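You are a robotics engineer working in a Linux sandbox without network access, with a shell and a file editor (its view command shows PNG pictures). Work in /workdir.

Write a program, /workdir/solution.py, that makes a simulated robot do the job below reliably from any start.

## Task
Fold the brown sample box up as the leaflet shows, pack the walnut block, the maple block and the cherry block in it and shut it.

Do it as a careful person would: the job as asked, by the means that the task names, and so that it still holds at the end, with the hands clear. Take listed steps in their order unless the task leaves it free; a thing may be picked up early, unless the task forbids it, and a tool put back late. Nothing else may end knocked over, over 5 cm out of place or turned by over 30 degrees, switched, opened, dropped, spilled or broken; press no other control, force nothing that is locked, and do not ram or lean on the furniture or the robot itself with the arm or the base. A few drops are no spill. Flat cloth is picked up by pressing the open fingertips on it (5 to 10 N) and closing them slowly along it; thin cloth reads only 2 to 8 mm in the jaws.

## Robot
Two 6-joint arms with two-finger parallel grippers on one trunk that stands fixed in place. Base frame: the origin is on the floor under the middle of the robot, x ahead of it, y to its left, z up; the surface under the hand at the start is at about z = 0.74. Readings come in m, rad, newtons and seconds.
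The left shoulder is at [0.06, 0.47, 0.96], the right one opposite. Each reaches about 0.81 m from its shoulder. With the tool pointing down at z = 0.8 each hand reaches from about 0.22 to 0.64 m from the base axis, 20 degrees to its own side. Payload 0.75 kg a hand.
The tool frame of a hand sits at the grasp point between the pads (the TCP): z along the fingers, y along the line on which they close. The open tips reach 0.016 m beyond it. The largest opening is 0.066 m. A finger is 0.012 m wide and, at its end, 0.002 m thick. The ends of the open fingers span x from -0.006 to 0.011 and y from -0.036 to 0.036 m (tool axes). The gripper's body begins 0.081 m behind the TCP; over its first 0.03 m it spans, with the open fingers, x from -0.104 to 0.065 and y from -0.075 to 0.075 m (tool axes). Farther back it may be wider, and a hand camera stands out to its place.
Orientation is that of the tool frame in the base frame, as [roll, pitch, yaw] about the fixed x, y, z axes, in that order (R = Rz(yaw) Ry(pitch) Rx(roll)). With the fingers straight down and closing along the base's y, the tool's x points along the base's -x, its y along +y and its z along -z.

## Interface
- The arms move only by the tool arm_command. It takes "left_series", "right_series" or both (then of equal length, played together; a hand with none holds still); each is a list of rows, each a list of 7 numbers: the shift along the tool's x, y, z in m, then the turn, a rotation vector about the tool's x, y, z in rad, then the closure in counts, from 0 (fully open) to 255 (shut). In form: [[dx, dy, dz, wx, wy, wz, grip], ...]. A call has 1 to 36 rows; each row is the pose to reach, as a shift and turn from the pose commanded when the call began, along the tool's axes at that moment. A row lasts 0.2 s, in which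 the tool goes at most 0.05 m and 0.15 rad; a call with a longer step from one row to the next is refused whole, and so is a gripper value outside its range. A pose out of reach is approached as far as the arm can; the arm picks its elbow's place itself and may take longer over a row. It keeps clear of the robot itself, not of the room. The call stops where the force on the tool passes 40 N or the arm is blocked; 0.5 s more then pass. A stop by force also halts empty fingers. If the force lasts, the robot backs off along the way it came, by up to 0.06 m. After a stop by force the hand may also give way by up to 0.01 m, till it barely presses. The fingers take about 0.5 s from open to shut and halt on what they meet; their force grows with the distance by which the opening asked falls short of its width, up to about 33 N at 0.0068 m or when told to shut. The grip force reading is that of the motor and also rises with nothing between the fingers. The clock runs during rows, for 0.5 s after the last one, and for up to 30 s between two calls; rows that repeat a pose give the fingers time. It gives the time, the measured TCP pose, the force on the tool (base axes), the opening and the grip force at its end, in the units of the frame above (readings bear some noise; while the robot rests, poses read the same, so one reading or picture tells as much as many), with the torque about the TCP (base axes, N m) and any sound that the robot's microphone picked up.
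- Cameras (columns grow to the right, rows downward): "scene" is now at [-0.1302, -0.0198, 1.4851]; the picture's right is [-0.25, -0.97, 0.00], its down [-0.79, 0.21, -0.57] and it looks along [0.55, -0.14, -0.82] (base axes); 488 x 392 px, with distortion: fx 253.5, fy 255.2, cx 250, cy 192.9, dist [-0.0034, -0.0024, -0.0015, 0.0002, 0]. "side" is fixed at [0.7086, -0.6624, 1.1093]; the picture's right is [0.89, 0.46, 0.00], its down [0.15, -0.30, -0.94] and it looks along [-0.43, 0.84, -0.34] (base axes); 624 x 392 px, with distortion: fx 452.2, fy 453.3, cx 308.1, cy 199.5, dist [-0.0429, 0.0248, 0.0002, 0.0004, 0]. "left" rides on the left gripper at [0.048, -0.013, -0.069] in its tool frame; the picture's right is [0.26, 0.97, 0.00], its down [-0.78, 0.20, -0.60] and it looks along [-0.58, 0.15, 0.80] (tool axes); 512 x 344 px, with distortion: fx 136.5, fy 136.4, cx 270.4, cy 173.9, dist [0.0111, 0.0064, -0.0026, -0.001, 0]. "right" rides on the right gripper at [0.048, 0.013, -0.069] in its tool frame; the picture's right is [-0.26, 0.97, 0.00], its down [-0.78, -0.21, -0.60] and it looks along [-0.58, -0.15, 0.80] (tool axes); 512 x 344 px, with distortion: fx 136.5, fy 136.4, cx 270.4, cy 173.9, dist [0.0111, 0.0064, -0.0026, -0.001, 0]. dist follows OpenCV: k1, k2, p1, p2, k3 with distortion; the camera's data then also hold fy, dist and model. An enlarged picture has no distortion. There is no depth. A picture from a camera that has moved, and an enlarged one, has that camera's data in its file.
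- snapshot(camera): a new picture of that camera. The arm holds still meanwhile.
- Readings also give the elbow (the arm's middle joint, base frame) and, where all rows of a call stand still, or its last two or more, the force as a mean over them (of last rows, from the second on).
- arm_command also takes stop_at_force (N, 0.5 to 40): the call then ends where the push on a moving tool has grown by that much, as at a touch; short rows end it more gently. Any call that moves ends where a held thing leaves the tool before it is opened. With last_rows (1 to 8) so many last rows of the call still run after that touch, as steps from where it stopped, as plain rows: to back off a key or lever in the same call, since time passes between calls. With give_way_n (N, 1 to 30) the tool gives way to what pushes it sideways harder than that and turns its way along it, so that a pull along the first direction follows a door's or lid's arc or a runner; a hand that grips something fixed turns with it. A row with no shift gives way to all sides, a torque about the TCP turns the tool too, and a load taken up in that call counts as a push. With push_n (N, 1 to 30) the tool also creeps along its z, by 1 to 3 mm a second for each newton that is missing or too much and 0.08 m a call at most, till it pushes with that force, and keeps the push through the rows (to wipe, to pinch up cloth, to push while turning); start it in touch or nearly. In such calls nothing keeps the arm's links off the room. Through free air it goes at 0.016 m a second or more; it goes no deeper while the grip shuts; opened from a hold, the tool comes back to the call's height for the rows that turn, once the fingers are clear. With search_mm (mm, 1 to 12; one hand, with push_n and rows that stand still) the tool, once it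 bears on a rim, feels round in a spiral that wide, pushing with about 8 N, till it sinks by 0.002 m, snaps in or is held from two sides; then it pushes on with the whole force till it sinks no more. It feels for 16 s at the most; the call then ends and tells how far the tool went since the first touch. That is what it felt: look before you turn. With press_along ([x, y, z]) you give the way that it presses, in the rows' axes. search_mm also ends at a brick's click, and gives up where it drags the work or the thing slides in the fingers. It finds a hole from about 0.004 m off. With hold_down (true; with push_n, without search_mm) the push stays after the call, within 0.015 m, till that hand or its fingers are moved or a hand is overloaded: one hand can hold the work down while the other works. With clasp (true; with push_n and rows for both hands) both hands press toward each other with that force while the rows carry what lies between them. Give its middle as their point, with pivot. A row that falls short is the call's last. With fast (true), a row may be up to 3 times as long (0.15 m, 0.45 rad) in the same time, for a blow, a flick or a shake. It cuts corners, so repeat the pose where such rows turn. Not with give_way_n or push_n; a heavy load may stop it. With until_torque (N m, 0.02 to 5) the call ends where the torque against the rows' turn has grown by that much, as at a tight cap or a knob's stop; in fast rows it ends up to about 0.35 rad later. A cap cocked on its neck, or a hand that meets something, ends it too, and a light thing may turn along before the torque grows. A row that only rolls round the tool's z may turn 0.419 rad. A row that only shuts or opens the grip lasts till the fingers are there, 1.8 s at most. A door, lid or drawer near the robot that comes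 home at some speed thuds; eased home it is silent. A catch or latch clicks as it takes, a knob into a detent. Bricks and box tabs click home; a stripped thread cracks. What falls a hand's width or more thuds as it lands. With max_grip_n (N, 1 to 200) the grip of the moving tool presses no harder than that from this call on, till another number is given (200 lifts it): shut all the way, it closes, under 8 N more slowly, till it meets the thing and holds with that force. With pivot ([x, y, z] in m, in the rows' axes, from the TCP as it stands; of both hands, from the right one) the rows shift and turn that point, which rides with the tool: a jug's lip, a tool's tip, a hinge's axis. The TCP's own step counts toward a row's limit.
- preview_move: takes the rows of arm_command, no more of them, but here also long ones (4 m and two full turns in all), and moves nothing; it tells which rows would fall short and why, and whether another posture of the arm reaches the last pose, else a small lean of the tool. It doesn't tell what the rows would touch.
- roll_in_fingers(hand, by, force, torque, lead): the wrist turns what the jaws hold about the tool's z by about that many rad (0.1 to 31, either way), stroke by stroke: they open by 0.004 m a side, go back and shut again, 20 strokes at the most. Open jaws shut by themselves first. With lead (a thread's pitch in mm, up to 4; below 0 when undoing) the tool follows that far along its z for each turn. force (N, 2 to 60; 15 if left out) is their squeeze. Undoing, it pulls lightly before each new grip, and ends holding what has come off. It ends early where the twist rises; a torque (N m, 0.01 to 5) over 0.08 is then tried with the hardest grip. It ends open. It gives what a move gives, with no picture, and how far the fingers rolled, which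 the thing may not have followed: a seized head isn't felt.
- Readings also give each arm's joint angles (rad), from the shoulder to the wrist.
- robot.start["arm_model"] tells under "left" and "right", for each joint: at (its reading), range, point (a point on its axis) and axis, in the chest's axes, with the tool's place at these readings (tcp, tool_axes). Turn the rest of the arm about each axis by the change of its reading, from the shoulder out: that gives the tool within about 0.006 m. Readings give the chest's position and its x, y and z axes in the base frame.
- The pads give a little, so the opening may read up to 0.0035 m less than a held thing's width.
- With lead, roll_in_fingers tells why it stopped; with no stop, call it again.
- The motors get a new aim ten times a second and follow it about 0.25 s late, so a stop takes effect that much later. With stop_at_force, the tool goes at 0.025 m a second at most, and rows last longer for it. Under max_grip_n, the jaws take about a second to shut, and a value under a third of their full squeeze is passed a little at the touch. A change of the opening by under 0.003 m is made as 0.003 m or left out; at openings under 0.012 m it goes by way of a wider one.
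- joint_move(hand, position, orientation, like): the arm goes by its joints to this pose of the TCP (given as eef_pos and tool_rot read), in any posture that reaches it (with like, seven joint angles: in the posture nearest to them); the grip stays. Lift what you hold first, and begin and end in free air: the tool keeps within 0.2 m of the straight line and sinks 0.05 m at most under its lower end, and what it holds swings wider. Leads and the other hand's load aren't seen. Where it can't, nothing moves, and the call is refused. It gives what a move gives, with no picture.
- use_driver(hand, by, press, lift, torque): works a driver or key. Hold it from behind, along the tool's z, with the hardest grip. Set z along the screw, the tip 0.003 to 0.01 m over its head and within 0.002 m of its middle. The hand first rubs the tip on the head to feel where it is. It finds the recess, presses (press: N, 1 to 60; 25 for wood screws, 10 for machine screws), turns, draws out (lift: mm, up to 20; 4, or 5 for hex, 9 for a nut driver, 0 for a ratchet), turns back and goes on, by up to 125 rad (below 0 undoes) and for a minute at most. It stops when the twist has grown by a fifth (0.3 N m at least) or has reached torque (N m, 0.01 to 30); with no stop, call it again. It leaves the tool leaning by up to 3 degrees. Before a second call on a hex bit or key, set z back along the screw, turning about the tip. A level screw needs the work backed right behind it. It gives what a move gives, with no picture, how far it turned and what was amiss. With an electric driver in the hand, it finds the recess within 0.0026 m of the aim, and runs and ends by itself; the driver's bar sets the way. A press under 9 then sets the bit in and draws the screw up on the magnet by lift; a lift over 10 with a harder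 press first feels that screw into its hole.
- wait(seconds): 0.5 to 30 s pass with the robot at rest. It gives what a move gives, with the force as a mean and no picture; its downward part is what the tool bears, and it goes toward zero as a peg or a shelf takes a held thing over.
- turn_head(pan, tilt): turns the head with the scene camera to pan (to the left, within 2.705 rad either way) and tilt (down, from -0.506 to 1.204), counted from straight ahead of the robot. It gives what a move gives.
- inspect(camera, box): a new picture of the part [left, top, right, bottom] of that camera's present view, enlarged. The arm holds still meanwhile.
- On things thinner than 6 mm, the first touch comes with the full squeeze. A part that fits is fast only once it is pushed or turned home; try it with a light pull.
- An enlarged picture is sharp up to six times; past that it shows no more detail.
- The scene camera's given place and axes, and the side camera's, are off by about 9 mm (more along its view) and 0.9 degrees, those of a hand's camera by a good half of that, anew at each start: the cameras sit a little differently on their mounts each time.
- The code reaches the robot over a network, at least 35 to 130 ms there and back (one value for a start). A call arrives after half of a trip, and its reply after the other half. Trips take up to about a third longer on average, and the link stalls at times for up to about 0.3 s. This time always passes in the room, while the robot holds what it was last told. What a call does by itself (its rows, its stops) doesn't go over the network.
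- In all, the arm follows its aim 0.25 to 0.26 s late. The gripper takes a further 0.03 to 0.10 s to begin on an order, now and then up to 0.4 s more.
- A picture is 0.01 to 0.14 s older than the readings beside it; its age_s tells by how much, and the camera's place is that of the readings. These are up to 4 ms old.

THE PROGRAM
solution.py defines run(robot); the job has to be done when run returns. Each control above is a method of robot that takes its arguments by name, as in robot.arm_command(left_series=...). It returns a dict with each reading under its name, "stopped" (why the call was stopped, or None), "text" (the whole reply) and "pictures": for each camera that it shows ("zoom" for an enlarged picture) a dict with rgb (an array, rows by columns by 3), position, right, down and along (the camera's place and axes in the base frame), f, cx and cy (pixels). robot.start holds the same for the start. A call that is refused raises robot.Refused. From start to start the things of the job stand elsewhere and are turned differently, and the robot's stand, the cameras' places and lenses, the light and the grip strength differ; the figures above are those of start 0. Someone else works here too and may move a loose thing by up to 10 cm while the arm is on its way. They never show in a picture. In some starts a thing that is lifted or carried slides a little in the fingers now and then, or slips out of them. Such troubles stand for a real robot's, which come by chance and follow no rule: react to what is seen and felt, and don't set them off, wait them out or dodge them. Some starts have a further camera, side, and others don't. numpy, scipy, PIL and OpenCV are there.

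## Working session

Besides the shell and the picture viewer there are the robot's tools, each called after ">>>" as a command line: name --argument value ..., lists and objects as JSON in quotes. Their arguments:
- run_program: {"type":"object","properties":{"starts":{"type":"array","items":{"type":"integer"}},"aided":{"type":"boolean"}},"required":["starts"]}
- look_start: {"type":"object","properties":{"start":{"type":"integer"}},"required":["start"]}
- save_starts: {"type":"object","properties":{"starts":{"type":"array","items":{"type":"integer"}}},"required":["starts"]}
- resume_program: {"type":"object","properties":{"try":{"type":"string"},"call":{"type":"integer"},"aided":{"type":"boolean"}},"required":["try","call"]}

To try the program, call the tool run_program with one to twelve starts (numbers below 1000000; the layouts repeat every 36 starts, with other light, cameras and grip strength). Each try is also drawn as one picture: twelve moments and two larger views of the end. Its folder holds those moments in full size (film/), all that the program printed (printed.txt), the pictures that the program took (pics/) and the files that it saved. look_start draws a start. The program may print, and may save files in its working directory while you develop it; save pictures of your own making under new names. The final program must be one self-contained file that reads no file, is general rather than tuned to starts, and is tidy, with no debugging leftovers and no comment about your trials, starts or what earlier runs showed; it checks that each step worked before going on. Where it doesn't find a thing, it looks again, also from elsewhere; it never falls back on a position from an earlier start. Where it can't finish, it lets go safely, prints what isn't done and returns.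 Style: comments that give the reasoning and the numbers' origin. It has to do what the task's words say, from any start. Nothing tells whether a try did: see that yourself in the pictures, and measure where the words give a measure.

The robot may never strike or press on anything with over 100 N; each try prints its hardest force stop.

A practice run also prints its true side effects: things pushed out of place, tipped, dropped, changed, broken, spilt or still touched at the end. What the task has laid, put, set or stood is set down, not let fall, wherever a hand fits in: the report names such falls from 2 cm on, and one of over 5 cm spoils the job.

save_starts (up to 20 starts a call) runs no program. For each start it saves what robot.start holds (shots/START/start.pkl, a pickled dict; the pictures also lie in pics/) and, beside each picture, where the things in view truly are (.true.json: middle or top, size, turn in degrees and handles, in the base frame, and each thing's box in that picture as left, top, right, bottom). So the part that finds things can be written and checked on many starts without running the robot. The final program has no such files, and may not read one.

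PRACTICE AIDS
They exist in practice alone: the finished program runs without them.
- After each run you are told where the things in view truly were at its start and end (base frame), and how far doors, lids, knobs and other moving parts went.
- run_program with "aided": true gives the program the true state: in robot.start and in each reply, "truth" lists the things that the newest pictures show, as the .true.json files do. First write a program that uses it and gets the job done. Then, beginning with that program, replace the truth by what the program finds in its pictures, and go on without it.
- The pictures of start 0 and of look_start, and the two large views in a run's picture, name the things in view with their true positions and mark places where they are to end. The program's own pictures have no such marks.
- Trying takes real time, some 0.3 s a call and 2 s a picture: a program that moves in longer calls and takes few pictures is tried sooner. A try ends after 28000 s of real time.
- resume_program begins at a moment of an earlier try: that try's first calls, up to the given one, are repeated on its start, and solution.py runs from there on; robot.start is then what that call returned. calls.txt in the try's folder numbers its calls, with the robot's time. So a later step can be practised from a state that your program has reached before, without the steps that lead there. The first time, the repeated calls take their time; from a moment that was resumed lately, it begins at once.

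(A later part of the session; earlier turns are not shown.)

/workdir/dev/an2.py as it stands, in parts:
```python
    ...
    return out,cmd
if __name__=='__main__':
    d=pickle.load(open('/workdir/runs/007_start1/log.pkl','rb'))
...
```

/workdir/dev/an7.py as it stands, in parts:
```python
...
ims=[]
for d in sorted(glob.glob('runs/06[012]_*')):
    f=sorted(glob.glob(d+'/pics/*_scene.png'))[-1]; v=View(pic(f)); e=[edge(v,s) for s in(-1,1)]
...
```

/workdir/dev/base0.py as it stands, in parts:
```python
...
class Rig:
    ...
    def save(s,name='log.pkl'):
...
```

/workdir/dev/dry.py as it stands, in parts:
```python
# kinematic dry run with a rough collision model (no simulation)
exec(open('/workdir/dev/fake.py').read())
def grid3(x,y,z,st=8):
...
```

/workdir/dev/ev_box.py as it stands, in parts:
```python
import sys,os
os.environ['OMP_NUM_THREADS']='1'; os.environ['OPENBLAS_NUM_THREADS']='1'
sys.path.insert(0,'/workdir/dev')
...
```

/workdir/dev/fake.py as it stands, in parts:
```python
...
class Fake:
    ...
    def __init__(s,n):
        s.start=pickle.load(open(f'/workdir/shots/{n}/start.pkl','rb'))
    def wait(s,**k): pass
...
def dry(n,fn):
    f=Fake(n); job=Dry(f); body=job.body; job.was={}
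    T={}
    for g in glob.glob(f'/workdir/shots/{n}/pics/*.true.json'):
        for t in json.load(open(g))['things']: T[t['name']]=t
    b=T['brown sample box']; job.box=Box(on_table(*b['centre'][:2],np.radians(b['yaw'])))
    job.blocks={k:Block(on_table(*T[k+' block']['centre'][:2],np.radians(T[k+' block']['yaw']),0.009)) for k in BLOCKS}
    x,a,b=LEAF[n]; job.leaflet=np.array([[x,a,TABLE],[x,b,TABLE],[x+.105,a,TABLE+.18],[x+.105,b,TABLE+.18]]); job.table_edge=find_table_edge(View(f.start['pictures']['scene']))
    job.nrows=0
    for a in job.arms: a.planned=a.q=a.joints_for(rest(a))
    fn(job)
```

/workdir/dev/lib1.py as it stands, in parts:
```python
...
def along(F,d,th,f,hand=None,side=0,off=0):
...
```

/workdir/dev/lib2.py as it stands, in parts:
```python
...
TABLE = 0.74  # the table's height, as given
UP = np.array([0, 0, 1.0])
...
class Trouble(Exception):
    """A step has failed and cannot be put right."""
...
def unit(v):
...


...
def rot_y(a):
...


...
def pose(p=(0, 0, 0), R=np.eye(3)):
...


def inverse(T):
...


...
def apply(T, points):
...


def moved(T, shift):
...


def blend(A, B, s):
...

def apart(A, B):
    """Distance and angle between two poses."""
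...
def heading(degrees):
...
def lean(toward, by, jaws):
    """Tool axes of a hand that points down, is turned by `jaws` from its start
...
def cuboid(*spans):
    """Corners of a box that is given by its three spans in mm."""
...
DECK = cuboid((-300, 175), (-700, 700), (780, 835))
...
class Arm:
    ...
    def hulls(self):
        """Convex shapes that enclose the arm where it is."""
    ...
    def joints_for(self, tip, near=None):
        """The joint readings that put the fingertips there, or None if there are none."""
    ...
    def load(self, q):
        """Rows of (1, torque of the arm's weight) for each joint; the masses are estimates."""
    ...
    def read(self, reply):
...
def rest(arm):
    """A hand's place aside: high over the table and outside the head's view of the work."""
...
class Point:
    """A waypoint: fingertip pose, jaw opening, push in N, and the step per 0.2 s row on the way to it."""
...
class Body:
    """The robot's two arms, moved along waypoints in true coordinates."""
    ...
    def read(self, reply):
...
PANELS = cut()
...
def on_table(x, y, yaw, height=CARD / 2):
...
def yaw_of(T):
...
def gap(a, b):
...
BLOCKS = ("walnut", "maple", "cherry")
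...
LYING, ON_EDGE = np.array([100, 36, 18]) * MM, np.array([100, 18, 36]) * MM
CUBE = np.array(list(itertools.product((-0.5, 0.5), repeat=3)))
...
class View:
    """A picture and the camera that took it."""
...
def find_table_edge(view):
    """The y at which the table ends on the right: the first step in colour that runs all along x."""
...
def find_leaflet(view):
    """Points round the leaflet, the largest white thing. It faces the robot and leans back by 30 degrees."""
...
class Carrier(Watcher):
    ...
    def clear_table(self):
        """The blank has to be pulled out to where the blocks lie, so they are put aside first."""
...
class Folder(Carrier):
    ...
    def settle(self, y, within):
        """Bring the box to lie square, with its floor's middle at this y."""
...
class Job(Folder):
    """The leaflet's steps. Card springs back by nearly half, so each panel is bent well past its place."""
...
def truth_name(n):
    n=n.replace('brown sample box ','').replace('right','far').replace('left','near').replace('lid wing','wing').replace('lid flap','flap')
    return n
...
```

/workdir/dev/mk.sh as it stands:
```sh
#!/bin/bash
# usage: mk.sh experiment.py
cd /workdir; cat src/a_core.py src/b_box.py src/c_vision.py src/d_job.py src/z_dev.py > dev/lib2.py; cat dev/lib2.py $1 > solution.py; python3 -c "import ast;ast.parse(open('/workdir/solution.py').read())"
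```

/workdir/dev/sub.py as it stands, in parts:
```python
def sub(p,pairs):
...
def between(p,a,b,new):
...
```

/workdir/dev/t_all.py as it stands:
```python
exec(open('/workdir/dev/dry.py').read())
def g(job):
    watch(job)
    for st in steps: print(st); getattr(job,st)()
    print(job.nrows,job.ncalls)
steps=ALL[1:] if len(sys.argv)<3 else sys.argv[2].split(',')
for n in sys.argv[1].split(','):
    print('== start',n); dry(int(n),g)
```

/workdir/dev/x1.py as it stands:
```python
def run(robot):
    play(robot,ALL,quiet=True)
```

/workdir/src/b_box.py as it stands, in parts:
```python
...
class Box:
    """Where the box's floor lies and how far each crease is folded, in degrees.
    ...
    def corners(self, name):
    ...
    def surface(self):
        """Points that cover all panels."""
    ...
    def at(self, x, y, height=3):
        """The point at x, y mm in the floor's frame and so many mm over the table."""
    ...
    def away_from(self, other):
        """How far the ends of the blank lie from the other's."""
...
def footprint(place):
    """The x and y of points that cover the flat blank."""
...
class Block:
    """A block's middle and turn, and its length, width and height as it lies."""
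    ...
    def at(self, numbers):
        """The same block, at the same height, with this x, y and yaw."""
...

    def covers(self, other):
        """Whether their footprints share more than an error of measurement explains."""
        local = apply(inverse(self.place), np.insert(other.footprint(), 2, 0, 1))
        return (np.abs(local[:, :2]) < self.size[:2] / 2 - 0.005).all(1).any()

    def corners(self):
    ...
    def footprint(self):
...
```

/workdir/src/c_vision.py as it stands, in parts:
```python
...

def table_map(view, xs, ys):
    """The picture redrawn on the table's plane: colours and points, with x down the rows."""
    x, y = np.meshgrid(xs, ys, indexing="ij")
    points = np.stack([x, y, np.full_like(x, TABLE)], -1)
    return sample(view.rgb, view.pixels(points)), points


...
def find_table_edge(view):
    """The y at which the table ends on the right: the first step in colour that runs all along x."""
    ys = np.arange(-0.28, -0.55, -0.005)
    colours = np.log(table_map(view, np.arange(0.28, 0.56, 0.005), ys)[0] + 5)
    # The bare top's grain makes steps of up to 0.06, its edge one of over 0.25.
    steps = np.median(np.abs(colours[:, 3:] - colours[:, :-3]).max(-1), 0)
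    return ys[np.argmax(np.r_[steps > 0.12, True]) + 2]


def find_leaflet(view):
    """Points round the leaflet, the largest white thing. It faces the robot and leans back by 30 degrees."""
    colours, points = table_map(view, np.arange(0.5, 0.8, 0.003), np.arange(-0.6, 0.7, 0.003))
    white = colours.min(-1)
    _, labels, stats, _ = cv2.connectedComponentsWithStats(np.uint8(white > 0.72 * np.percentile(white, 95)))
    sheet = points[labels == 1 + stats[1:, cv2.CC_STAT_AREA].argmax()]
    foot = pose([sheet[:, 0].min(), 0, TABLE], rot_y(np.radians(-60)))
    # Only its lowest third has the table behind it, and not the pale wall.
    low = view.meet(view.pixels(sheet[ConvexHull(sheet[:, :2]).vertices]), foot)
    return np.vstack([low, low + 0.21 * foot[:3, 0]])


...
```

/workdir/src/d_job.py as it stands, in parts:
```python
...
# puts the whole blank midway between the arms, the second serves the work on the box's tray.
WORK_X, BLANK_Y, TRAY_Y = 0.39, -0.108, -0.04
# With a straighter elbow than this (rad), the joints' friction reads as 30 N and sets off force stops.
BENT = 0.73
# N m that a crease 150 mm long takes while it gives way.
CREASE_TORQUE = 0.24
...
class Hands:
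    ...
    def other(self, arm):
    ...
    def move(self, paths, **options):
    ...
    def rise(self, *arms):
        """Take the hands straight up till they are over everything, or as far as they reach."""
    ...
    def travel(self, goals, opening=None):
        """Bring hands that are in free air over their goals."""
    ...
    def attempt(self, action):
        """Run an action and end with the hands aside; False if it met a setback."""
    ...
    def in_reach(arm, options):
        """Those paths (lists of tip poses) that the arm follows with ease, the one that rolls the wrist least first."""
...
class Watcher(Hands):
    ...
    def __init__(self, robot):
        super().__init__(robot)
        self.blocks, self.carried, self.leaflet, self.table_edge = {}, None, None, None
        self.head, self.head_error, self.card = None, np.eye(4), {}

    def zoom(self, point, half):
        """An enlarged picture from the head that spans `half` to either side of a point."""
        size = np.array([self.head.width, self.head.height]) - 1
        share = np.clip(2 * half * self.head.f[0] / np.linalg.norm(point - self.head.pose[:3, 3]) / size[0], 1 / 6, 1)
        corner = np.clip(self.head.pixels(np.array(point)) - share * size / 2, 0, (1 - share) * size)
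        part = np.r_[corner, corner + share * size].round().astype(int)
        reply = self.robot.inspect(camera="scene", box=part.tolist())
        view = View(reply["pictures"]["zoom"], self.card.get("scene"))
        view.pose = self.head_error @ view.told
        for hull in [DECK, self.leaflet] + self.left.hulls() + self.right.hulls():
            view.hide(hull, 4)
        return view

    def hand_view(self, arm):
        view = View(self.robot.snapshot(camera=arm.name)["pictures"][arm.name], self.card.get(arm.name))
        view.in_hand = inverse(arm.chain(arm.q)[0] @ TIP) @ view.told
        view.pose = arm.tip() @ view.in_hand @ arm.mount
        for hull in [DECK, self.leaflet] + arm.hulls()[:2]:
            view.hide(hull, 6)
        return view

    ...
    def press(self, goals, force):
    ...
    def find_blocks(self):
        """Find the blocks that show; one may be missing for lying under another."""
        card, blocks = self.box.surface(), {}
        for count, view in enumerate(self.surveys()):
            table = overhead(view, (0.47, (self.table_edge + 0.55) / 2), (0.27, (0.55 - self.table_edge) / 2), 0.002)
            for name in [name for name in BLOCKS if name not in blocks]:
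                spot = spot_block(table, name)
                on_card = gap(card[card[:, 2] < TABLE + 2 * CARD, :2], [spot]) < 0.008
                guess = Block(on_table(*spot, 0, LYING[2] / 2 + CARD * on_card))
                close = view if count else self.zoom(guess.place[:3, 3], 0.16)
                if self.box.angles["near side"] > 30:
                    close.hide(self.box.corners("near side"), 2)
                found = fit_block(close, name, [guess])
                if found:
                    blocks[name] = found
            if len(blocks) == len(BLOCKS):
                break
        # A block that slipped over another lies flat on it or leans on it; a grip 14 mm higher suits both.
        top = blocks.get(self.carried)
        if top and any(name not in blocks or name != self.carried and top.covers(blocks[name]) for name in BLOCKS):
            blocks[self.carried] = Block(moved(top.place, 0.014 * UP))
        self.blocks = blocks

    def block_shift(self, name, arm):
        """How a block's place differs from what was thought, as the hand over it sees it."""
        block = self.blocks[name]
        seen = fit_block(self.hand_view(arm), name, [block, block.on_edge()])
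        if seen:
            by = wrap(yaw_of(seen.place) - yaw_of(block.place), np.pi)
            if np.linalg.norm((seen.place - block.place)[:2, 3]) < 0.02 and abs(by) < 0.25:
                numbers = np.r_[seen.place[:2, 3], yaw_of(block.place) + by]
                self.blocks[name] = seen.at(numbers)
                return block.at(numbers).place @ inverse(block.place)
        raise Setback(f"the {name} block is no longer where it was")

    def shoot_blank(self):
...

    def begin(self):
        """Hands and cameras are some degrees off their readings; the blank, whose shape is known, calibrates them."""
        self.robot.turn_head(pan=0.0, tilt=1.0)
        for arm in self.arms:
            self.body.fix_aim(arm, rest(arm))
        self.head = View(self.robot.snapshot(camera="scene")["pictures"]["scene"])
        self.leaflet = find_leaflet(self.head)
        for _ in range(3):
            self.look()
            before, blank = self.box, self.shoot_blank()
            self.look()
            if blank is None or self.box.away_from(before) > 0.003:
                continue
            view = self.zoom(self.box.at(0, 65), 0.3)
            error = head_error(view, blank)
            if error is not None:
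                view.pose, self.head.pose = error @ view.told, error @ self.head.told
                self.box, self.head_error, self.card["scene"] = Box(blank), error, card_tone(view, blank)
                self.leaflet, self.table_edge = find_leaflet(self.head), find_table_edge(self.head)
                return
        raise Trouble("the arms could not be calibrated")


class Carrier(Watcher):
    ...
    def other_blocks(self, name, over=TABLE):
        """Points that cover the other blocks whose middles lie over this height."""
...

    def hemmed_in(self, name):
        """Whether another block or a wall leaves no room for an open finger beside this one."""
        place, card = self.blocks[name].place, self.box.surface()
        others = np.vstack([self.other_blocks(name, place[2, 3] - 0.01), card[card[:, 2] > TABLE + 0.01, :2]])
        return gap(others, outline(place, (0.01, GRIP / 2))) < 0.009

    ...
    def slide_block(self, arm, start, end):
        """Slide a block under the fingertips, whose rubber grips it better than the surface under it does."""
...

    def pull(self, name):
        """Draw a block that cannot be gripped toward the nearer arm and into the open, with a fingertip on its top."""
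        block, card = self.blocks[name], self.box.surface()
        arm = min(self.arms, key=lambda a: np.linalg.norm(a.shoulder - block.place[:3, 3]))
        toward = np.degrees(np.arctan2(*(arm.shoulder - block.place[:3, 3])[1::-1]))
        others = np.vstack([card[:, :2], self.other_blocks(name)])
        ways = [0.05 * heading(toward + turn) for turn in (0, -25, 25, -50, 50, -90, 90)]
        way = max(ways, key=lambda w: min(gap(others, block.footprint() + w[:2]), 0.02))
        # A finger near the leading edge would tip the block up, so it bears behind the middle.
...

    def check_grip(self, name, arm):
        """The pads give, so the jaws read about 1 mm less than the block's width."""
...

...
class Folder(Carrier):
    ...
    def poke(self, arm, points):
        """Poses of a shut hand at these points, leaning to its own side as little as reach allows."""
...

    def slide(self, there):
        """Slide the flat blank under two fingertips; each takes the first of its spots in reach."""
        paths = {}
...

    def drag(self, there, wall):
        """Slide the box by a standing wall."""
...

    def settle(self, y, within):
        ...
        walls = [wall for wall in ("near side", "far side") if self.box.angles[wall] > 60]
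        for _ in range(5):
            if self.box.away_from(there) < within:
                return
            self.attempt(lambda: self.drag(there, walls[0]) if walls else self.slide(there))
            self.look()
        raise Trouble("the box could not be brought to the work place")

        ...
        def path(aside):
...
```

```bash
cd /workdir && cp -r src dev/src_061 && cat > /tmp/ed.py <<'EOF'
import sys; sys.path.insert(0,'/workdir/dev')
from sub import *
p='/workdir/src/d_job.py'
between(p,'    def slide(self, there):','    def drag(self',
'''    def slide(self, there, overshoot):
        """Slide the flat blank under two fingertips, which creep over the card and so go `overshoot` times the way.
        Each takes the first of its spots in reach: the farther apart they are, the better they turn the blank."""
        shares = np.linspace(0, overshoot, int(overshoot * self.box.away_from(there) / 0.006) + 3)
        boxes, paths = [Box(blend(self.box.place, there.place, s)) for s in shares], {}
        for arm, end, rows in ((self.left, 295, (220, 180)), (self.right, -155, (-50, -10))):
            spots = [(0, end), (40, end), *itertools.product((0, 30, 60, 100), rows)]
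            options = (self.poke(arm, [box.at(*spot, 5) for box in boxes])
                       for spot in spots if self.box.at(*spot)[0] > NEAREST)
            paths[arm] = next(filter(None, options), None)
        if not all(paths.values()):
            raise Trouble("the blank is out of reach")
        self.press({arm: tips[0] for arm, tips in paths.items()}, 10)
        # Card slides on the table with a friction of 0.4.
        self.move({arm: [Point(tip, push=-10 * UP + 4 * unit((tips[-1] - tips[0])[:3, 3]), step=1) for tip in tips]
                   for arm, tips in paths.items()})
        self.box = Box(there.place, self.box.angles)
        self.rise(*self.arms)

''')
sub(p,[('''        for _ in range(5):
            if self.box.away_from(there) < within:
                return
            self.attempt(lambda: self.drag(there, walls[0]) if walls else self.slide(there))
''','''        for overshoot in np.linspace(1, 2, 11):
            if self.box.away_from(there) < within:
                return
            self.attempt(lambda: self.drag(there, walls[0]) if walls else self.slide(there, overshoot))
'''),
('''WORK_X, BLANK_Y, TRAY_Y = 0.39, -0.108, -0.04
''','''WORK_X, BLANK_Y, TRAY_Y = 0.39, -0.108, -0.04
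# With its fingertips at a smaller x, a hand's palm would touch the deck.
NEAREST = 0.26
'''),
('''    def hemmed_in(self, name):
        """Whether another block or a wall leaves no room for an open finger beside this one."""
        place, card = self.blocks[name].place, self.box.surface()
''','''    def hemmed_in(self, name, shift=0):
        """Whether another block or a wall leaves no room for an open finger beside this one, after a shift."""
        place, card = moved(self.blocks[name].place, shift), self.box.surface()
'''),
('''        self.blocks, self.carried, self.leaflet, self.table_edge = {}, None, None, None
''','''        self.blocks, self.carried, self.leaflet, self.table_edge = {}, None, None, None
        self.scenery = []
'''),
('[DECK, self.leaflet] + self.left.hulls()','self.scenery + self.left.hulls()'),
('[DECK, self.leaflet] + arm.hulls()','self.scenery + arm.hulls()'),
('''    def begin(self):
''','''    def note_scenery(self):
        """The fixed things that are left out of all pictures; the brown frame beside the table would pass for walnut."""
        self.leaflet, self.table_edge = find_leaflet(self.head), find_table_edge(self.head)
        beside = cuboid((150, 850), (-250, 0), (0, 0)) + [0, self.table_edge, TABLE]
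        self.scenery = [DECK, self.leaflet, beside]

    def begin(self):
'''),
('''        self.leaflet = find_leaflet(self.head)
        for''','''        self.note_scenery()
        for'''),
('''                self.leaflet, self.table_edge = find_leaflet(self.head), find_table_edge(self.head)
''','''                self.note_scenery()
''')])
between(p,'    def pull(self, name):','    def check_grip(',
'''    def drawback(self, name, arm, way):
        """What speaks against sliding a block this way, as a length: it ends far from the arm,
        outside the free part of the table or hemmed in, or it shoves something along."""
        block, card = self.blocks[name], self.box.surface()
        others = np.vstack([card[card[:, 2] > block.corners()[:, 2].min(), :2], self.other_blocks(name)])
        shoved = np.mean([Block(moved(block.place, s * way), block.size).over(others, -0.002) for s in (0.4, 0.7, 1)])
        ground = block.footprint() + way[:2]
        free = np.clip(ground, (NEAREST - 0.03, self.table_edge + 0.01), (self.leaflet[:, 0].min() - 0.02, 0.45))
        # Within 0.45 m of the shoulder the hand grips a block however it is turned.
        far = max(np.linalg.norm(ground.mean(0) - arm.shoulder[:2]), 0.45)
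        return far + np.abs(ground - free).max() + 0.1 * self.hemmed_in(name, way) + 2 * shoved * np.linalg.norm(way)

    def pull(self, name):
        """Draw a block that cannot be gripped toward the nearer arm and into the open, with a fingertip on its top."""
        block = self.blocks[name]
        arm = min(self.arms, key=lambda a: np.linalg.norm(a.shoulder - block.place[:3, 3]))
        toward = np.degrees(np.arctan2(*(arm.shoulder - block.place[:3, 3])[1::-1]))
        ways = [length * heading(toward + by) for length in (0.04, 0.08) for by in range(-90, 91, 15)]
        for way in sorted(ways, key=functools.partial(self.drawback, name, arm)):
            # A finger near the leading edge would tip the block up, so it bears behind the middle.
            top = block.place[:3, 3] + UP * (block.size[2] / 2 + 0.002) - 0.36 * block.size[1] * unit(way)
            for by in range(20, 56, 5):
                for tips in self.in_reach(arm, [[pose(p, lean(toward, by, toward + 180)) for p in (top, top + way)]]):
                    self.travel({arm: tips[0]}, 0.0)
                    shift = self.block_shift(name, arm)
                    return self.slide_block(arm, shift @ tips[0], shift @ tips[1])
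        raise Trouble(f"the {name} block is out of reach")

''')
sub(p,[('name != self.carried and top.covers(blocks[name])','name != self.carried and top.covers(blocks[name])')])
sub('/workdir/src/b_box.py',[('''    def covers(self, other):
        """Whether their footprints share more than an error of measurement explains."""
        local = apply(inverse(self.place), np.insert(other.footprint(), 2, 0, 1))
        return (np.abs(local[:, :2]) < self.size[:2] / 2 - 0.005).all(1).any()
''','''    def over(self, points, margin):
        """Whether any of these points (x and y) lies under the block, at least this far from its edges."""
        local = apply(inverse(self.place), np.insert(points, 2, 0, 1))
        return (np.abs(local[:, :2]) < self.size[:2] / 2 - margin).all(1).any()

    def covers(self, other):
        """Whether their footprints share more than an error of measurement explains."""
        return self.over(other.footprint(), 0.005)
''')])
EOF
python3 /tmp/ed.py && dev/mk.sh dev/x1.py && cat dev/dry.py | head -30
```

```text
# kinematic dry run with a rough collision model (no simulation)
exec(open('/workdir/dev/fake.py').read())
def grid3(x,y,z,st=8):
    a=[np.linspace(l,h,int((h-l)/st)+2) for l,h in (x,y,z)]
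    P=np.array(list(itertools.product(*a))); keep=sum((P[:,i]==a[i][0])|(P[:,i]==a[i][-1]) for i in range(3))>0
    return P[keep]*MM
def hand_points(arm,q,w):
    F=[]
    for side in (1,-1):
        c=finger_hull(side,w).reshape(5,4,3)
        for a,b in zip(c[:-1],c[1:]):
            for s in np.linspace(0,1,5): F.append(a+s*(b-a))
    F=np.vstack(F); y=13*arm.sign
    B=np.vstack([grid3((-18,18),(-80,80),(-125,-97)),grid3((30,66),(y-16,y+16),(-105,-72)),grid3((-106,-60),(-22,22),(-165,-115)),grid3((-40,40),(-40,40),(-215,-125),12)])
    T=arm.tip(q); _,_,(sh,el,wr)=arm.chain(q)
    A=np.vstack([a+s*(b-a) for a,b in ((sh,el),(el,wr)) for s in np.linspace(0,1,15)])
    return apply(T,F),apply(T,B),A
def watch(job,verbose=True):
    body=job.body; job.tag=''
    def move(paths,**o):
        R={arm:Body.rows(arm,pts) for arm,pts in paths.items()}; n=max(map(len,R.values())); worst=[9,9,9,9,9]
        for i in range(n):
            for arm,rows in R.items():
                q,w,p=rows[min(i,len(rows)-1)]; arm.planned=arm.q=q; arm.opening=w; arm.width=max(w,0.002); arm.push=p
            H=[hand_points(a,a.q,a.opening) for a in job.arms]; P=[np.vstack(h[:2]) for h in H]
            d=min(gap(*P),gap(H[0][2],P[1])-0.04,gap(H[1][2],P[0])-0.04)
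            allp=np.vstack(P); deck=np.hypot(np.maximum(allp[:,0]-0.17,0),np.maximum(allp[:,2]-0.833,0)).min()
            worst=np.minimum(worst,[d,min(h[1][:,2].min() for h in H)-TABLE,deck,min(a.q[4] for a in job.arms),min(a.q[2] for a in job.arms)])
        job.nrows+=n; job.ncalls+=1
        if verbose and (worst[0]<0.025 or worst[1]<0.03 or worst[2]<0.015 or worst[3]<0.4): print('   ',job.ncalls,'hands %.0f body-table %.0f deck %.0f q4 %.2f q2 %.2f'%(*(np.array(worst[:3])*1e3),*worst[3:]))
```

>>> save_starts --starts '[14,15,16,17,18,19,20,21,22,23,24,25,26,27,28,29,30,31,32,33]'

```text
shots/14: start.pkl, pics/000_scene.true.json, pics/000_right.true.json, pics/000_left.true.json, pics/000_side.true.json
shots/15: start.pkl, pics/000_scene.true.json, pics/000_right.true.json, pics/000_left.true.json, pics/000_side.true.json
shots/16: start.pkl, pics/000_scene.true.json, pics/000_right.true.json, pics/000_left.true.json, pics/000_side.true.json
shots/17: start.pkl, pics/000_scene.true.json, pics/000_right.true.json, pics/000_left.true.json, pics/000_side.true.json
shots/18: start.pkl, pics/000_scene.true.json, pics/000_right.true.json, pics/000_left.true.json, pics/000_side.true.json
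shots/19: start.pkl, pics/000_scene.true.json, pics/000_right.true.json, pics/000_left.true.json, pics/000_side.true.json
shots/20: start.pkl, pics/000_scene.true.json, pics/000_right.true.json, pics/000_left.true.json, pics/000_side.true.json
shots/21: start.pkl, pics/000_scene.true.json, pics/000_right.true.json, pics/000_left.true.json, pics/000_side.true.json
shots/22: start.pkl, pics/000_scene.true.json, pics/000_right.true.json, pics/000_left.true.json, pics/000_side.true.json
shots/23: start.pkl, pics/000_scene.true.json, pics/000_right.true.json, pics/000_left.true.json, pics/000_side.true.json
shots/24: start.pkl, pics/000_scene.true.json, pics/000_right.true.json, pics/000_left.true.json, pics/000_side.true.json
shots/25: start.pkl, pics/000_scene.true.json, pics/000_right.true.json, pics/000_left.true.json, pics/000_side.true.json
shots/26: start.pkl, pics/000_scene.true.json, pics/000_right.true.json, pics/000_left.true.json, pics/000_side.true.json
shots/27: start.pkl, pics/000_scene.true.json, pics/000_right.true.json, pics/000_left.true.json, pics/000_side.true.json
shots/28: start.pkl, pics/000_scene.true.json, pics/000_right.true.json, pics/000_left.true.json, pics/000_side.true.json
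shots/29: start.pkl, pics/000_scene.true.json, pics/000_right.true.json, pics/000_left.true.json, pics/000_side.true.json
shots/30: start.pkl, pics/000_scene.true.json, pics/000_right.true.json, pics/000_left.true.json, pics/000_side.true.json
shots/31: start.pkl, pics/000_scene.true.json, pics/000_right.true.json, pics/000_left.true.json, pics/000_side.true.json
shots/32: start.pkl, pics/000_scene.true.json, pics/000_right.true.json, pics/000_left.true.json, pics/000_side.true.json
shots/33: start.pkl, pics/000_scene.true.json, pics/000_right.true.json, pics/000_left.true.json, pics/000_side.true.json
```

```bash
cd /workdir && nproc && cat > dev/mc.py <<'EOF'
import os; os.environ['OMP_NUM_THREADS']=os.environ['OPENBLAS_NUM_THREADS']='1'
import sys,pickle,json,glob,time
exec(''.join(open('/workdir/src/%s.py'%f).read() for f in('a_core','b_box','c_vision','d_job')))
cv2.setNumThreads(1)
class Fake:
    Refused=Exception
    def __init__(s,n): s.start=pickle.load(open(f'/workdir/shots/{n}/start.pkl','rb'))
class Dry(Job):
    def look(s,*l): pass
    def find_blocks(s): pass
    def glance(s,*l): return True
    def in_fingers(s,name,arm,planned): return apply(planned,CUBE*LYING),0
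    def block_shift(s,name,arm): s.cur=name; return np.eye(4)
    def check_grip(s,name,arm): pass
    def move(s,paths,**o):
        for arm,pts in paths.items():
            q,w,p=Body.rows(arm,pts)[-1]; arm.planned=arm.q=q; arm.opening=w; arm.push=p
    def slide_block(s,arm,a,b):
        Job.slide_block(s,arm,a,b); k=s.blocks[s.cur]; way=(b-a)[:3,3]; k.place=moved(k.place,way)
        card=s.box.surface(); others=np.vstack([card[card[:,2]>k.corners()[:,2].min(),:2],s.other_blocks(s.cur)])
        s.story.append('p%s%s(%.0f,%.0f)%s'%(s.cur[0],arm.name[0],*way[:2]*1e3,'!'*int(k.over(others,0.001))))
    def put(s,name,arm,tip,*a): s.story.append(name[0]+arm.name[0]); Job.put(s,name,arm,tip,*a)
    def back_off(s): s.story.append('SETBACK')
def leaf(n):
    from PIL import Image
    for m in (n,n+36,n+72):
        for f in sorted(glob.glob('/workdir/runs/0[56]*_start%d/pics/*_scene.png'%m))[::-1]:
            d=json.load(open(f[:-4]+'.json')); d['rgb']=np.array(Image.open(f).convert('RGB')); return View(d)
def setup(n,seed):
    f=Fake(n); job=Dry(f); job.story=[]; T={}
    for g in glob.glob(f'/workdir/shots/{n}/pics/*.true.json'):
        for t in json.load(open(g))['things']: T[t['name']]=t
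    b=T['brown sample box']; job.box=Box(on_table(*b['centre'][:2],np.radians(b['yaw'])))
    job.blocks={k:Block(on_table(*T[k+' block']['centre'][:2],np.radians(T[k+' block']['yaw']),0.009)) for k in BLOCKS}
    job.head=leaf(n) or View(f.start['pictures']['scene']); job.note_scenery()
    for a in job.arms: a.planned=a.q=a.joints_for(rest(a))
    rng=np.random.default_rng(seed*100+n); what=''
    while seed:
        k=BLOCKS[rng.integers(3)]; B=job.blocks[k]; nb=B.at(np.r_[(B.place[:3,3]+rng.uniform(.05,.1)*heading(rng.uniform(0,360)))[:2],yaw_of(B.place)+rng.uniform(-.5,.5)]); fp=nb.footprint()
        if gap(np.vstack([footprint(job.box.place),job.other_blocks(k)]),fp)>0.01 and fp[:,0].max()<job.leaflet[:,0].min()-0.005 and fp[:,1].min()>job.table_edge:
            job.blocks[k]=nb; what='%s %s %.0f'%(k,nb.place[:2,3].round(3),np.degrees(yaw_of(nb.place))); break
    return job,what
def one(a):
    job,what=setup(*a); t=time.process_time()
    import io
    with contextlib.redirect_stdout(io.StringIO()) as o:
        try: job.clear_table(); job.settle(BLANK_Y,0.012); r='ok'
        except Trouble as e: r=str(e)
    return a,what,r,job.story,time.process_time()-t,o.getvalue()
if __name__=='__main__':
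    from multiprocessing import Pool
    N=sorted(map(int,os.listdir('/workdir/shots'))); R=Pool().map(one,[(n,s) for n in N for s in range(int(sys.argv[1]))])
    for a,what,r,story,t,o in R:
        if r!='ok' or sum(x[0]=='p' for x in story)>(2 if a[1] else 0) or 'SETBACK' in story or any('!' in x for x in story): print(a,what,r,' '.join(story[:9]),'%.0fs'%t,o[:80])
    print(sum(r[2]=='ok' for r in R),'of',len(R),'with pulls',sum(any(x[0]=='p' for x in r[3]) for r in R))
EOF
time python3 dev/mc.py 8
```

```text
2
(5, 0)  ok wl wr ml mr pcr(-65,-46) cr 2s 
(8, 0)  ok cr wl wr pml(-59,54) ml mr 2s 
(10, 0)  ok cr wl wr pml(-41,69) ml mr 2s 
(18, 0)  ok wl wr ml mr pcr(-36,-72) cr 2s 
(19, 0)  ok cr wl wr pml(-23,77) ml mr 2s 
(22, 0)  ok mr wl wr pcr(-42,-68) cr 2s 
(23, 0)  ok wl wr ml mr pcr(-67,-44) cr 2s 
(26, 2) walnut [0.574 0.071] 118 ok cr pmr(-23,-77) wl wr pmr(13,-79) pmr(-17,-78) mr 3s 
(30, 0)  ok cr pml(-17,36) pml(12,38) pml(-0,40) pml(-39,8)! pml(-35,18)! ml mr pwl(4,80) 28s 
(30, 1) cherry [ 0.561 -0.225] 123 ok cr pml(-17,36) pml(12,38) pml(-0,40) pml(-39,8)! pml(-35,18)! ml mr pwl(4,80) 30s 
(30, 2) cherry [ 0.532 -0.194] 143 ok cr pml(-17,36) pml(12,38) pml(-0,40) pml(-39,8)! pml(-35,18)! ml mr pwl(4,80) 30s 
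(30, 3) cherry [ 0.493 -0.189] 141 ok cr pml(-17,36) pml(12,38) pml(-0,40) pml(-39,8)! pml(-35,18)! ml mr pwl(4,80) 30s 
(30, 4) cherry [ 0.579 -0.111] 129 ok pcr(-66,-46) cr pml(-17,36) pml(12,38) pml(-0,40) pml(-39,8)! pml(-35,18)! ml mr 35s 
(30, 5) cherry [ 0.483 -0.138] 160 ok cr pml(-17,36) pml(12,38) pml(-0,40) pml(-39,8)! pml(-35,18)! ml mr pwl(4,80) 30s 
(30, 6) cherry [ 0.558 -0.193] 131 ok cr pml(-17,36) pml(12,38) pml(-0,40) pml(-39,8)! pml(-35,18)! ml mr pwl(4,80) 31s 
(30, 7) cherry [ 0.555 -0.198] 133 ok cr pml(-17,36) pml(12,38) pml(-0,40) pml(-39,8)! pml(-35,18)! ml mr pwl(4,80) 31s 
256 of 256 with pulls 76
real	6m26.400s
user	8m25.301s
sys	0m0.502s
```

```bash
cd /workdir && cat > dev/mc2.py <<'EOF'
__name__='x'
exec(open('/workdir/dev/mc.py').read())
from PIL import Image
job,what=setup(int(sys.argv[1]),int(sys.argv[2]))
im=np.full((420,700,3),255,np.uint8)
def px(p): p=np.atleast_2d(p); return np.int32(np.c_[(0.5-p[:,1])*700,(0.75-p[:,0])*700])
def draw(P,c): cv2.polylines(im,[cv2.convexHull(px(P))],True,c,1)
for n in PANELS: draw(job.box.corners(n),(160,100,0))
draw(job.leaflet,(0,0,0))
for n,b in job.blocks.items(): draw(b.corners(),(255,0,0)); print(n,b.place[:2,3].round(3),np.degrees(yaw_of(b.place)).round())
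old=Dry.slide_block
def sb(s,arm,a,b): old(s,arm,a,b); draw(s.blocks[s.cur].corners(),(0,150,0)); print('lean %.0f'%np.degrees(np.arccos(-a[2,2])),s.story[-1])
Dry.slide_block=sb
job.clear_table(); print(job.story, job.leaflet.min(0))
Image.fromarray(im).save('m.png')
EOF
time python3 dev/mc2.py 30 0
```

```text
walnut [0.635 0.285] -146.0
maple [0.631 0.074] -165.0
cherry [ 0.534 -0.14 ] 149.0
lean 40 pml(-17,36)
lean 25 pml(12,38)
lean 25 pml(-0,40)
lean 20 pml(-39,8)!
lean 20 pml(-35,18)!
lean 20 pwl(4,80)
lean 20 pwl(-46,66)
['cr', 'pml(-17,36)', 'pml(12,38)', 'pml(-0,40)', 'pml(-39,8)!', 'pml(-35,18)!', 'ml', 'mr', 'pwl(4,80)', 'pwl(-46,66)', 'wl', 'wr'] [ 0.63210163 -0.06842242  0.74017603]
real	0m29.899s
user	0m29.777s
sys	0m0.071s
```

View /workdir/m.png

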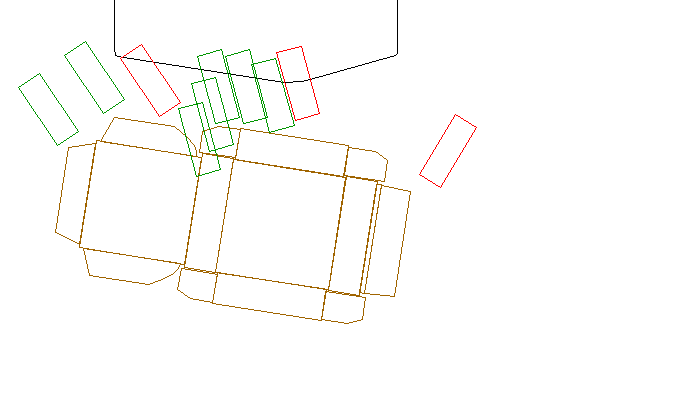

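```bash
cd /workdir && grep -h "^head" runs/063_start*/out.txt; cat > /tmp/ed.py <<'EOF'
import sys; sys.path.insert(0,'/workdir/dev')
from sub import *
sub('/workdir/src/c_vision.py',[('''    sheet = points[labels == 1 + stats[1:, cv2.CC_STAT_AREA].argmax()]
    foot = pose([sheet[:, 0].min(), 0, TABLE], rot_y(np.radians(-60)))
''','''    largest = labels == 1 + stats[1:, cv2.CC_STAT_AREA].argmax()
    # A maple block may show right against the sheet, so the foot is where most of the sheet's width begins.
    row = int(np.median(largest.argmax(0)[largest.any(0)]))
    sheet, foot = points[row:][largest[row:]], pose([points[row, 0, 0], 0, TABLE], rot_y(np.radians(-60)))
'''),
('''    # The bare top's grain makes steps of up to 0.06, its edge one of over 0.25.
    steps = np.median(np.abs(colours[:, 3:] - colours[:, :-3]).max(-1), 0)
''','''    # The bare top's grain makes steps of up to 0.06, its edge one of over 0.25; two blocks span under 3/4 of x.
    steps = np.percentile(np.abs(colours[:, 3:] - colours[:, :-3]).max(-1), 25, axis=0)
''')])
EOF
python3 /tmp/ed.py; cat > dev/an8.py <<'EOF'
import sys,json,glob
from PIL import Image
import numpy as np
def load(d):
    g={}; exec(''.join(open(d+'/%s.py'%f).read() for f in('a_core','b_box','c_vision')),g); return g
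O,N=load('/workdir/dev/src_061'),load('/workdir/src'); import cv2
def pic(f):
    d=json.load(open(f[:-4]+'.json')); d['rgb']=np.array(Image.open(f).convert('RGB')); return d
ims=[]
for d in sorted(glob.glob('runs/06[012]_*')):
    v=N['View'](pic(sorted(glob.glob(d+'/pics/*_scene.png'))[-1]))
    e=[g['find_table_edge'](v) for g in(O,N)]; L=[g['find_leaflet'](v) for g in (O,N)]
    if abs(e[0]-e[1])>0.006 or np.abs(L[0].min(0)-L[1].min(0)).max()>0.007 or np.abs(L[0].max(0)-L[1].max(0))[1]>0.007: print(d[-2:],np.round(e,3),[np.r_[l.min(0)[:2],l.max(0)[1]].round(3) for l in L])
    im=N['table_map'](v,np.arange(0.9,0.2,-0.005),np.arange(0.75,-0.75,-0.005))[0].astype(np.uint8).copy()
    c=int(round((0.75-e[1])/0.005)); cv2.line(im,(c,50),(c,70),(255,255,0)); l=L[1]; r=int(round((0.9-l[:,0].min())/0.005))
    cv2.line(im,(int((0.75-l[:,1].min())/.005),r),(int((0.75-l[:,1].max())/.005),r),(255,0,0))
    cv2.putText(im,d[-2:],(130,135),0,0.5,(255,255,0)); ims.append(im[:140,30:270])
Image.fromarray(np.vstack([np.hstack(ims[k:k+5]) for k in range(0,30,5)])).save('m.png')
EOF
python3 dev/an8.py
```

```text
head [-12.755  -0.899  12.296  -6.069  10.674  14.853] leaflet [ 0.605 -0.163  0.74 ] edge -0.530
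head [  9.015  -1.039  12.45  -22.117   3.653  11.656] leaflet [ 0.704 -0.088  0.74 ] edge -0.470
head [  5.855  -9.12    4.753  -1.966 -10.611 -19.857] leaflet [0.659 0.018 0.74 ] edge -0.415
41 [-0.545 -0.545] [array([ 0.635, -0.227,  0.194]), array([ 0.656, -0.231,  0.197])]
42 [-0.475 -0.48 ] [array([ 0.593, -0.   ,  0.427]), array([ 0.611, -0.   ,  0.434])]
82 [-0.515 -0.545] [array([ 0.62 , -0.201,  0.229]), array([ 0.626, -0.202,  0.23 ])]
14 [-0.435 -0.435] [array([ 0.635, -0.073,  0.359]), array([ 0.644, -0.073,  0.361])]
16 [-0.545 -0.545] [array([ 0.62 , -0.196,  0.225]), array([ 0.632, -0.198,  0.227])]
18 [-0.545 -0.545] [array([ 0.671, -0.122,  0.304]), array([ 0.686, -0.124,  0.308])]
19 [-0.52 -0.53] [array([ 0.596, -0.034,  0.388]), array([ 0.608, -0.034,  0.392])]
20 [-0.545 -0.545] [array([ 0.611, -0.174,  0.247]), array([ 0.626, -0.176,  0.25 ])]
23 [-0.45 -0.46] [array([ 0.665, -0.009,  0.401]), array([ 0.677, -0.009,  0.405])]
24 [-0.46  -0.465] [array([ 0.605, -0.034,  0.386]), array([ 0.617, -0.035,  0.39 ])]
27 [-0.545 -0.545] [array([ 0.593, -0.235,  0.188]), array([ 0.611, -0.239,  0.191])]
28 [-0.545 -0.545] [array([ 0.614, -0.158,  0.271]), array([ 0.626, -0.159,  0.274])]
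29 [-0.54 -0.54] [array([ 0.62 , -0.163,  0.264]), array([ 0.641, -0.165,  0.269])]
30 [-0.475 -0.475] [array([ 0.632, -0.068,  0.336]), array([ 0.743, -0.075,  0.367])]
31 [-0.52 -0.52] [array([ 0.626, -0.046,  0.378]), array([ 0.647, -0.047,  0.385])]
32 [-0.545 -0.545] [array([ 0.611, -0.299,  0.127]), array([ 0.623, -0.302,  0.129])]
```

View /workdir/m.png

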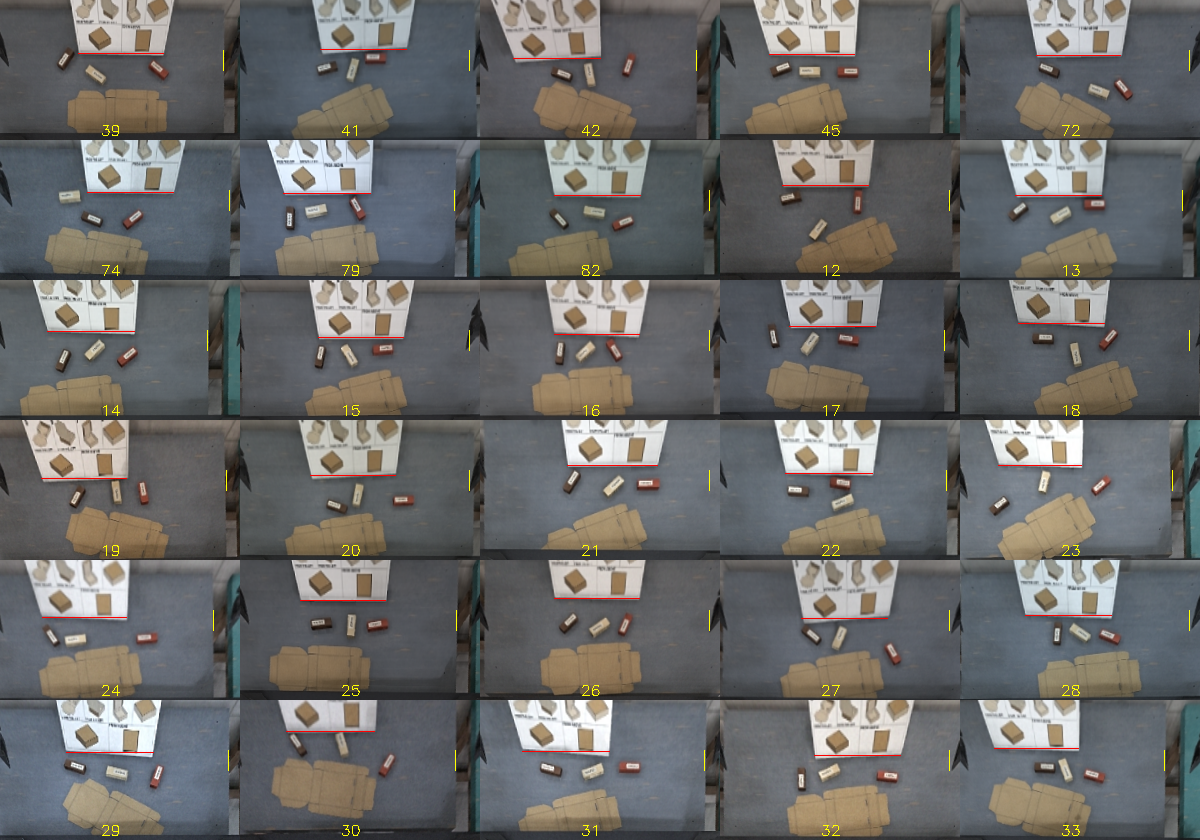

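```bash
cd /workdir && cat > /tmp/ed.py <<'EOF'
import sys; sys.path.insert(0,'/workdir/dev')
from sub import *
sub('/workdir/src/c_vision.py',[('''    # A maple block may show right against the sheet, so the foot is where most of the sheet's width begins.
    row = int(np.median(largest.argmax(0)[largest.any(0)]))
    sheet, foot = points[row:][largest[row:]], pose([points[row, 0, 0], 0, TABLE], rot_y(np.radians(-60)))
''','''    # What juts out from the sheet's lower edge by over 2 cm is the pale maple block.
    row = int(np.median(largest.argmax(0)[largest.any(0)]))
    sheet = points[largest & (points[..., 0] > points[row, 0, 0] - 0.02)]
    foot = pose([sheet[:, 0].min(), 0, TABLE], rot_y(np.radians(-60)))
'''),
('''its edge one of over 0.25; two blocks span under 3/4 of x.
    steps = np.percentile(np.abs(colours[:, 3:] - colours[:, :-3]).max(-1), 25, axis=0)
''','''its edge one of over 0.25.
    steps = np.percentile(np.abs(colours[:, 3:] - colours[:, :-3]).max(-1), 33, axis=0)
'''),
('the first step in colour that runs all along x.','the first step in colour along two thirds of its depth.')])
EOF
python3 /tmp/ed.py; python3 dev/an8.py; time python3 dev/mc2.py 30 0
```

```text
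30 [-0.475 -0.475] [array([ 0.632, -0.068,  0.336]), array([ 0.725, -0.074,  0.362])]
walnut [0.635 0.285] -146.0
maple [0.631 0.074] -165.0
cherry [ 0.534 -0.14 ] 149.0
lean 35 pml(7,80)
lean 25 pml(-2,80)
['cr', 'wl', 'wr', 'pml(7,80)', 'pml(-2,80)', 'ml', 'mr'] [ 0.7251528  -0.0737579   0.74026467]
real	0m3.439s
user	0m3.396s
sys	0m0.040s
```

```bash
cd /workdir && cat > /tmp/ed.py <<'EOF'
import sys; sys.path.insert(0,'/workdir/dev')
from sub import *
sub('/workdir/src/d_job.py',[('''        self.scenery = []
''','''        self.scenery, self.disputed = [], {}
'''),
('''        # A block that slipped over another lies''','''        # Where a hand has disagreed and the head sees no change, the hand's closer view holds.
        for name, (thought, seen) in self.disputed.items():
            if name in blocks and apart(blocks[name].place, thought.place)[0] < 0.004:
                blocks[name] = seen
        # A block that slipped over another lies'''),
('''        self.blocks = blocks
''','''        self.blocks, self.disputed = blocks, {}
'''),
('''                return block.at(numbers).place @ inverse(block.place)
''','''                return block.at(numbers).place @ inverse(block.place)
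            self.disputed[name] = block, seen
''')])
EOF
python3 /tmp/ed.py; dev/mk.sh dev/x1.py; awk 'length>120' src/[a-d]*.py; python3 dev/t_all.py 5 | tail -22
```

```text
        """The fixed things that are left out of all pictures; the brown frame beside the table would pass for walnut."""
    140 hands 91 body-table 101 deck 57 q4 0.34 q2 1.74
front_up
front_roll
    180 hands 19 body-table 52 deck 140 q4 0.57 q2 1.24
    181 hands 24 body-table 52 deck 140 q4 0.57 q2 1.28
    184 hands 12 body-table 80 deck 59 q4 0.63 q2 1.22
back_wall
    213 hands 322 body-table 28 deck 140 q4 0.66 q2 1.86
    214 hands 294 body-table 28 deck 140 q4 0.66 q2 1.72
lay_lid_back
wings
flap
lid_up
    304 hands 285 body-table 30 deck 140 q4 0.69 q2 1.66
    305 hands 258 body-table 30 deck 140 q4 0.69 q2 1.48
pack
  put walnut right [0.39  0.004 0.75 ] lean 0
  put maple right [ 0.39  -0.044  0.75 ] lean 0
  put cherry right [ 0.39  -0.077  0.75 ] lean 0
shut
    344 hands 23 body-table 72 deck 146 q4 0.60 q2 1.34
3557 352
```

```bash
cd /workdir && sed -i 's/"""The fixed things that are left out of all pictures; the brown frame beside the table would pass for walnut."""/"""Fixed things are left out of all pictures; the brown frame beside the table would pass for walnut."""/' src/d_job.py && dev/mk.sh dev/x1.py
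```

```text
(no output)
```

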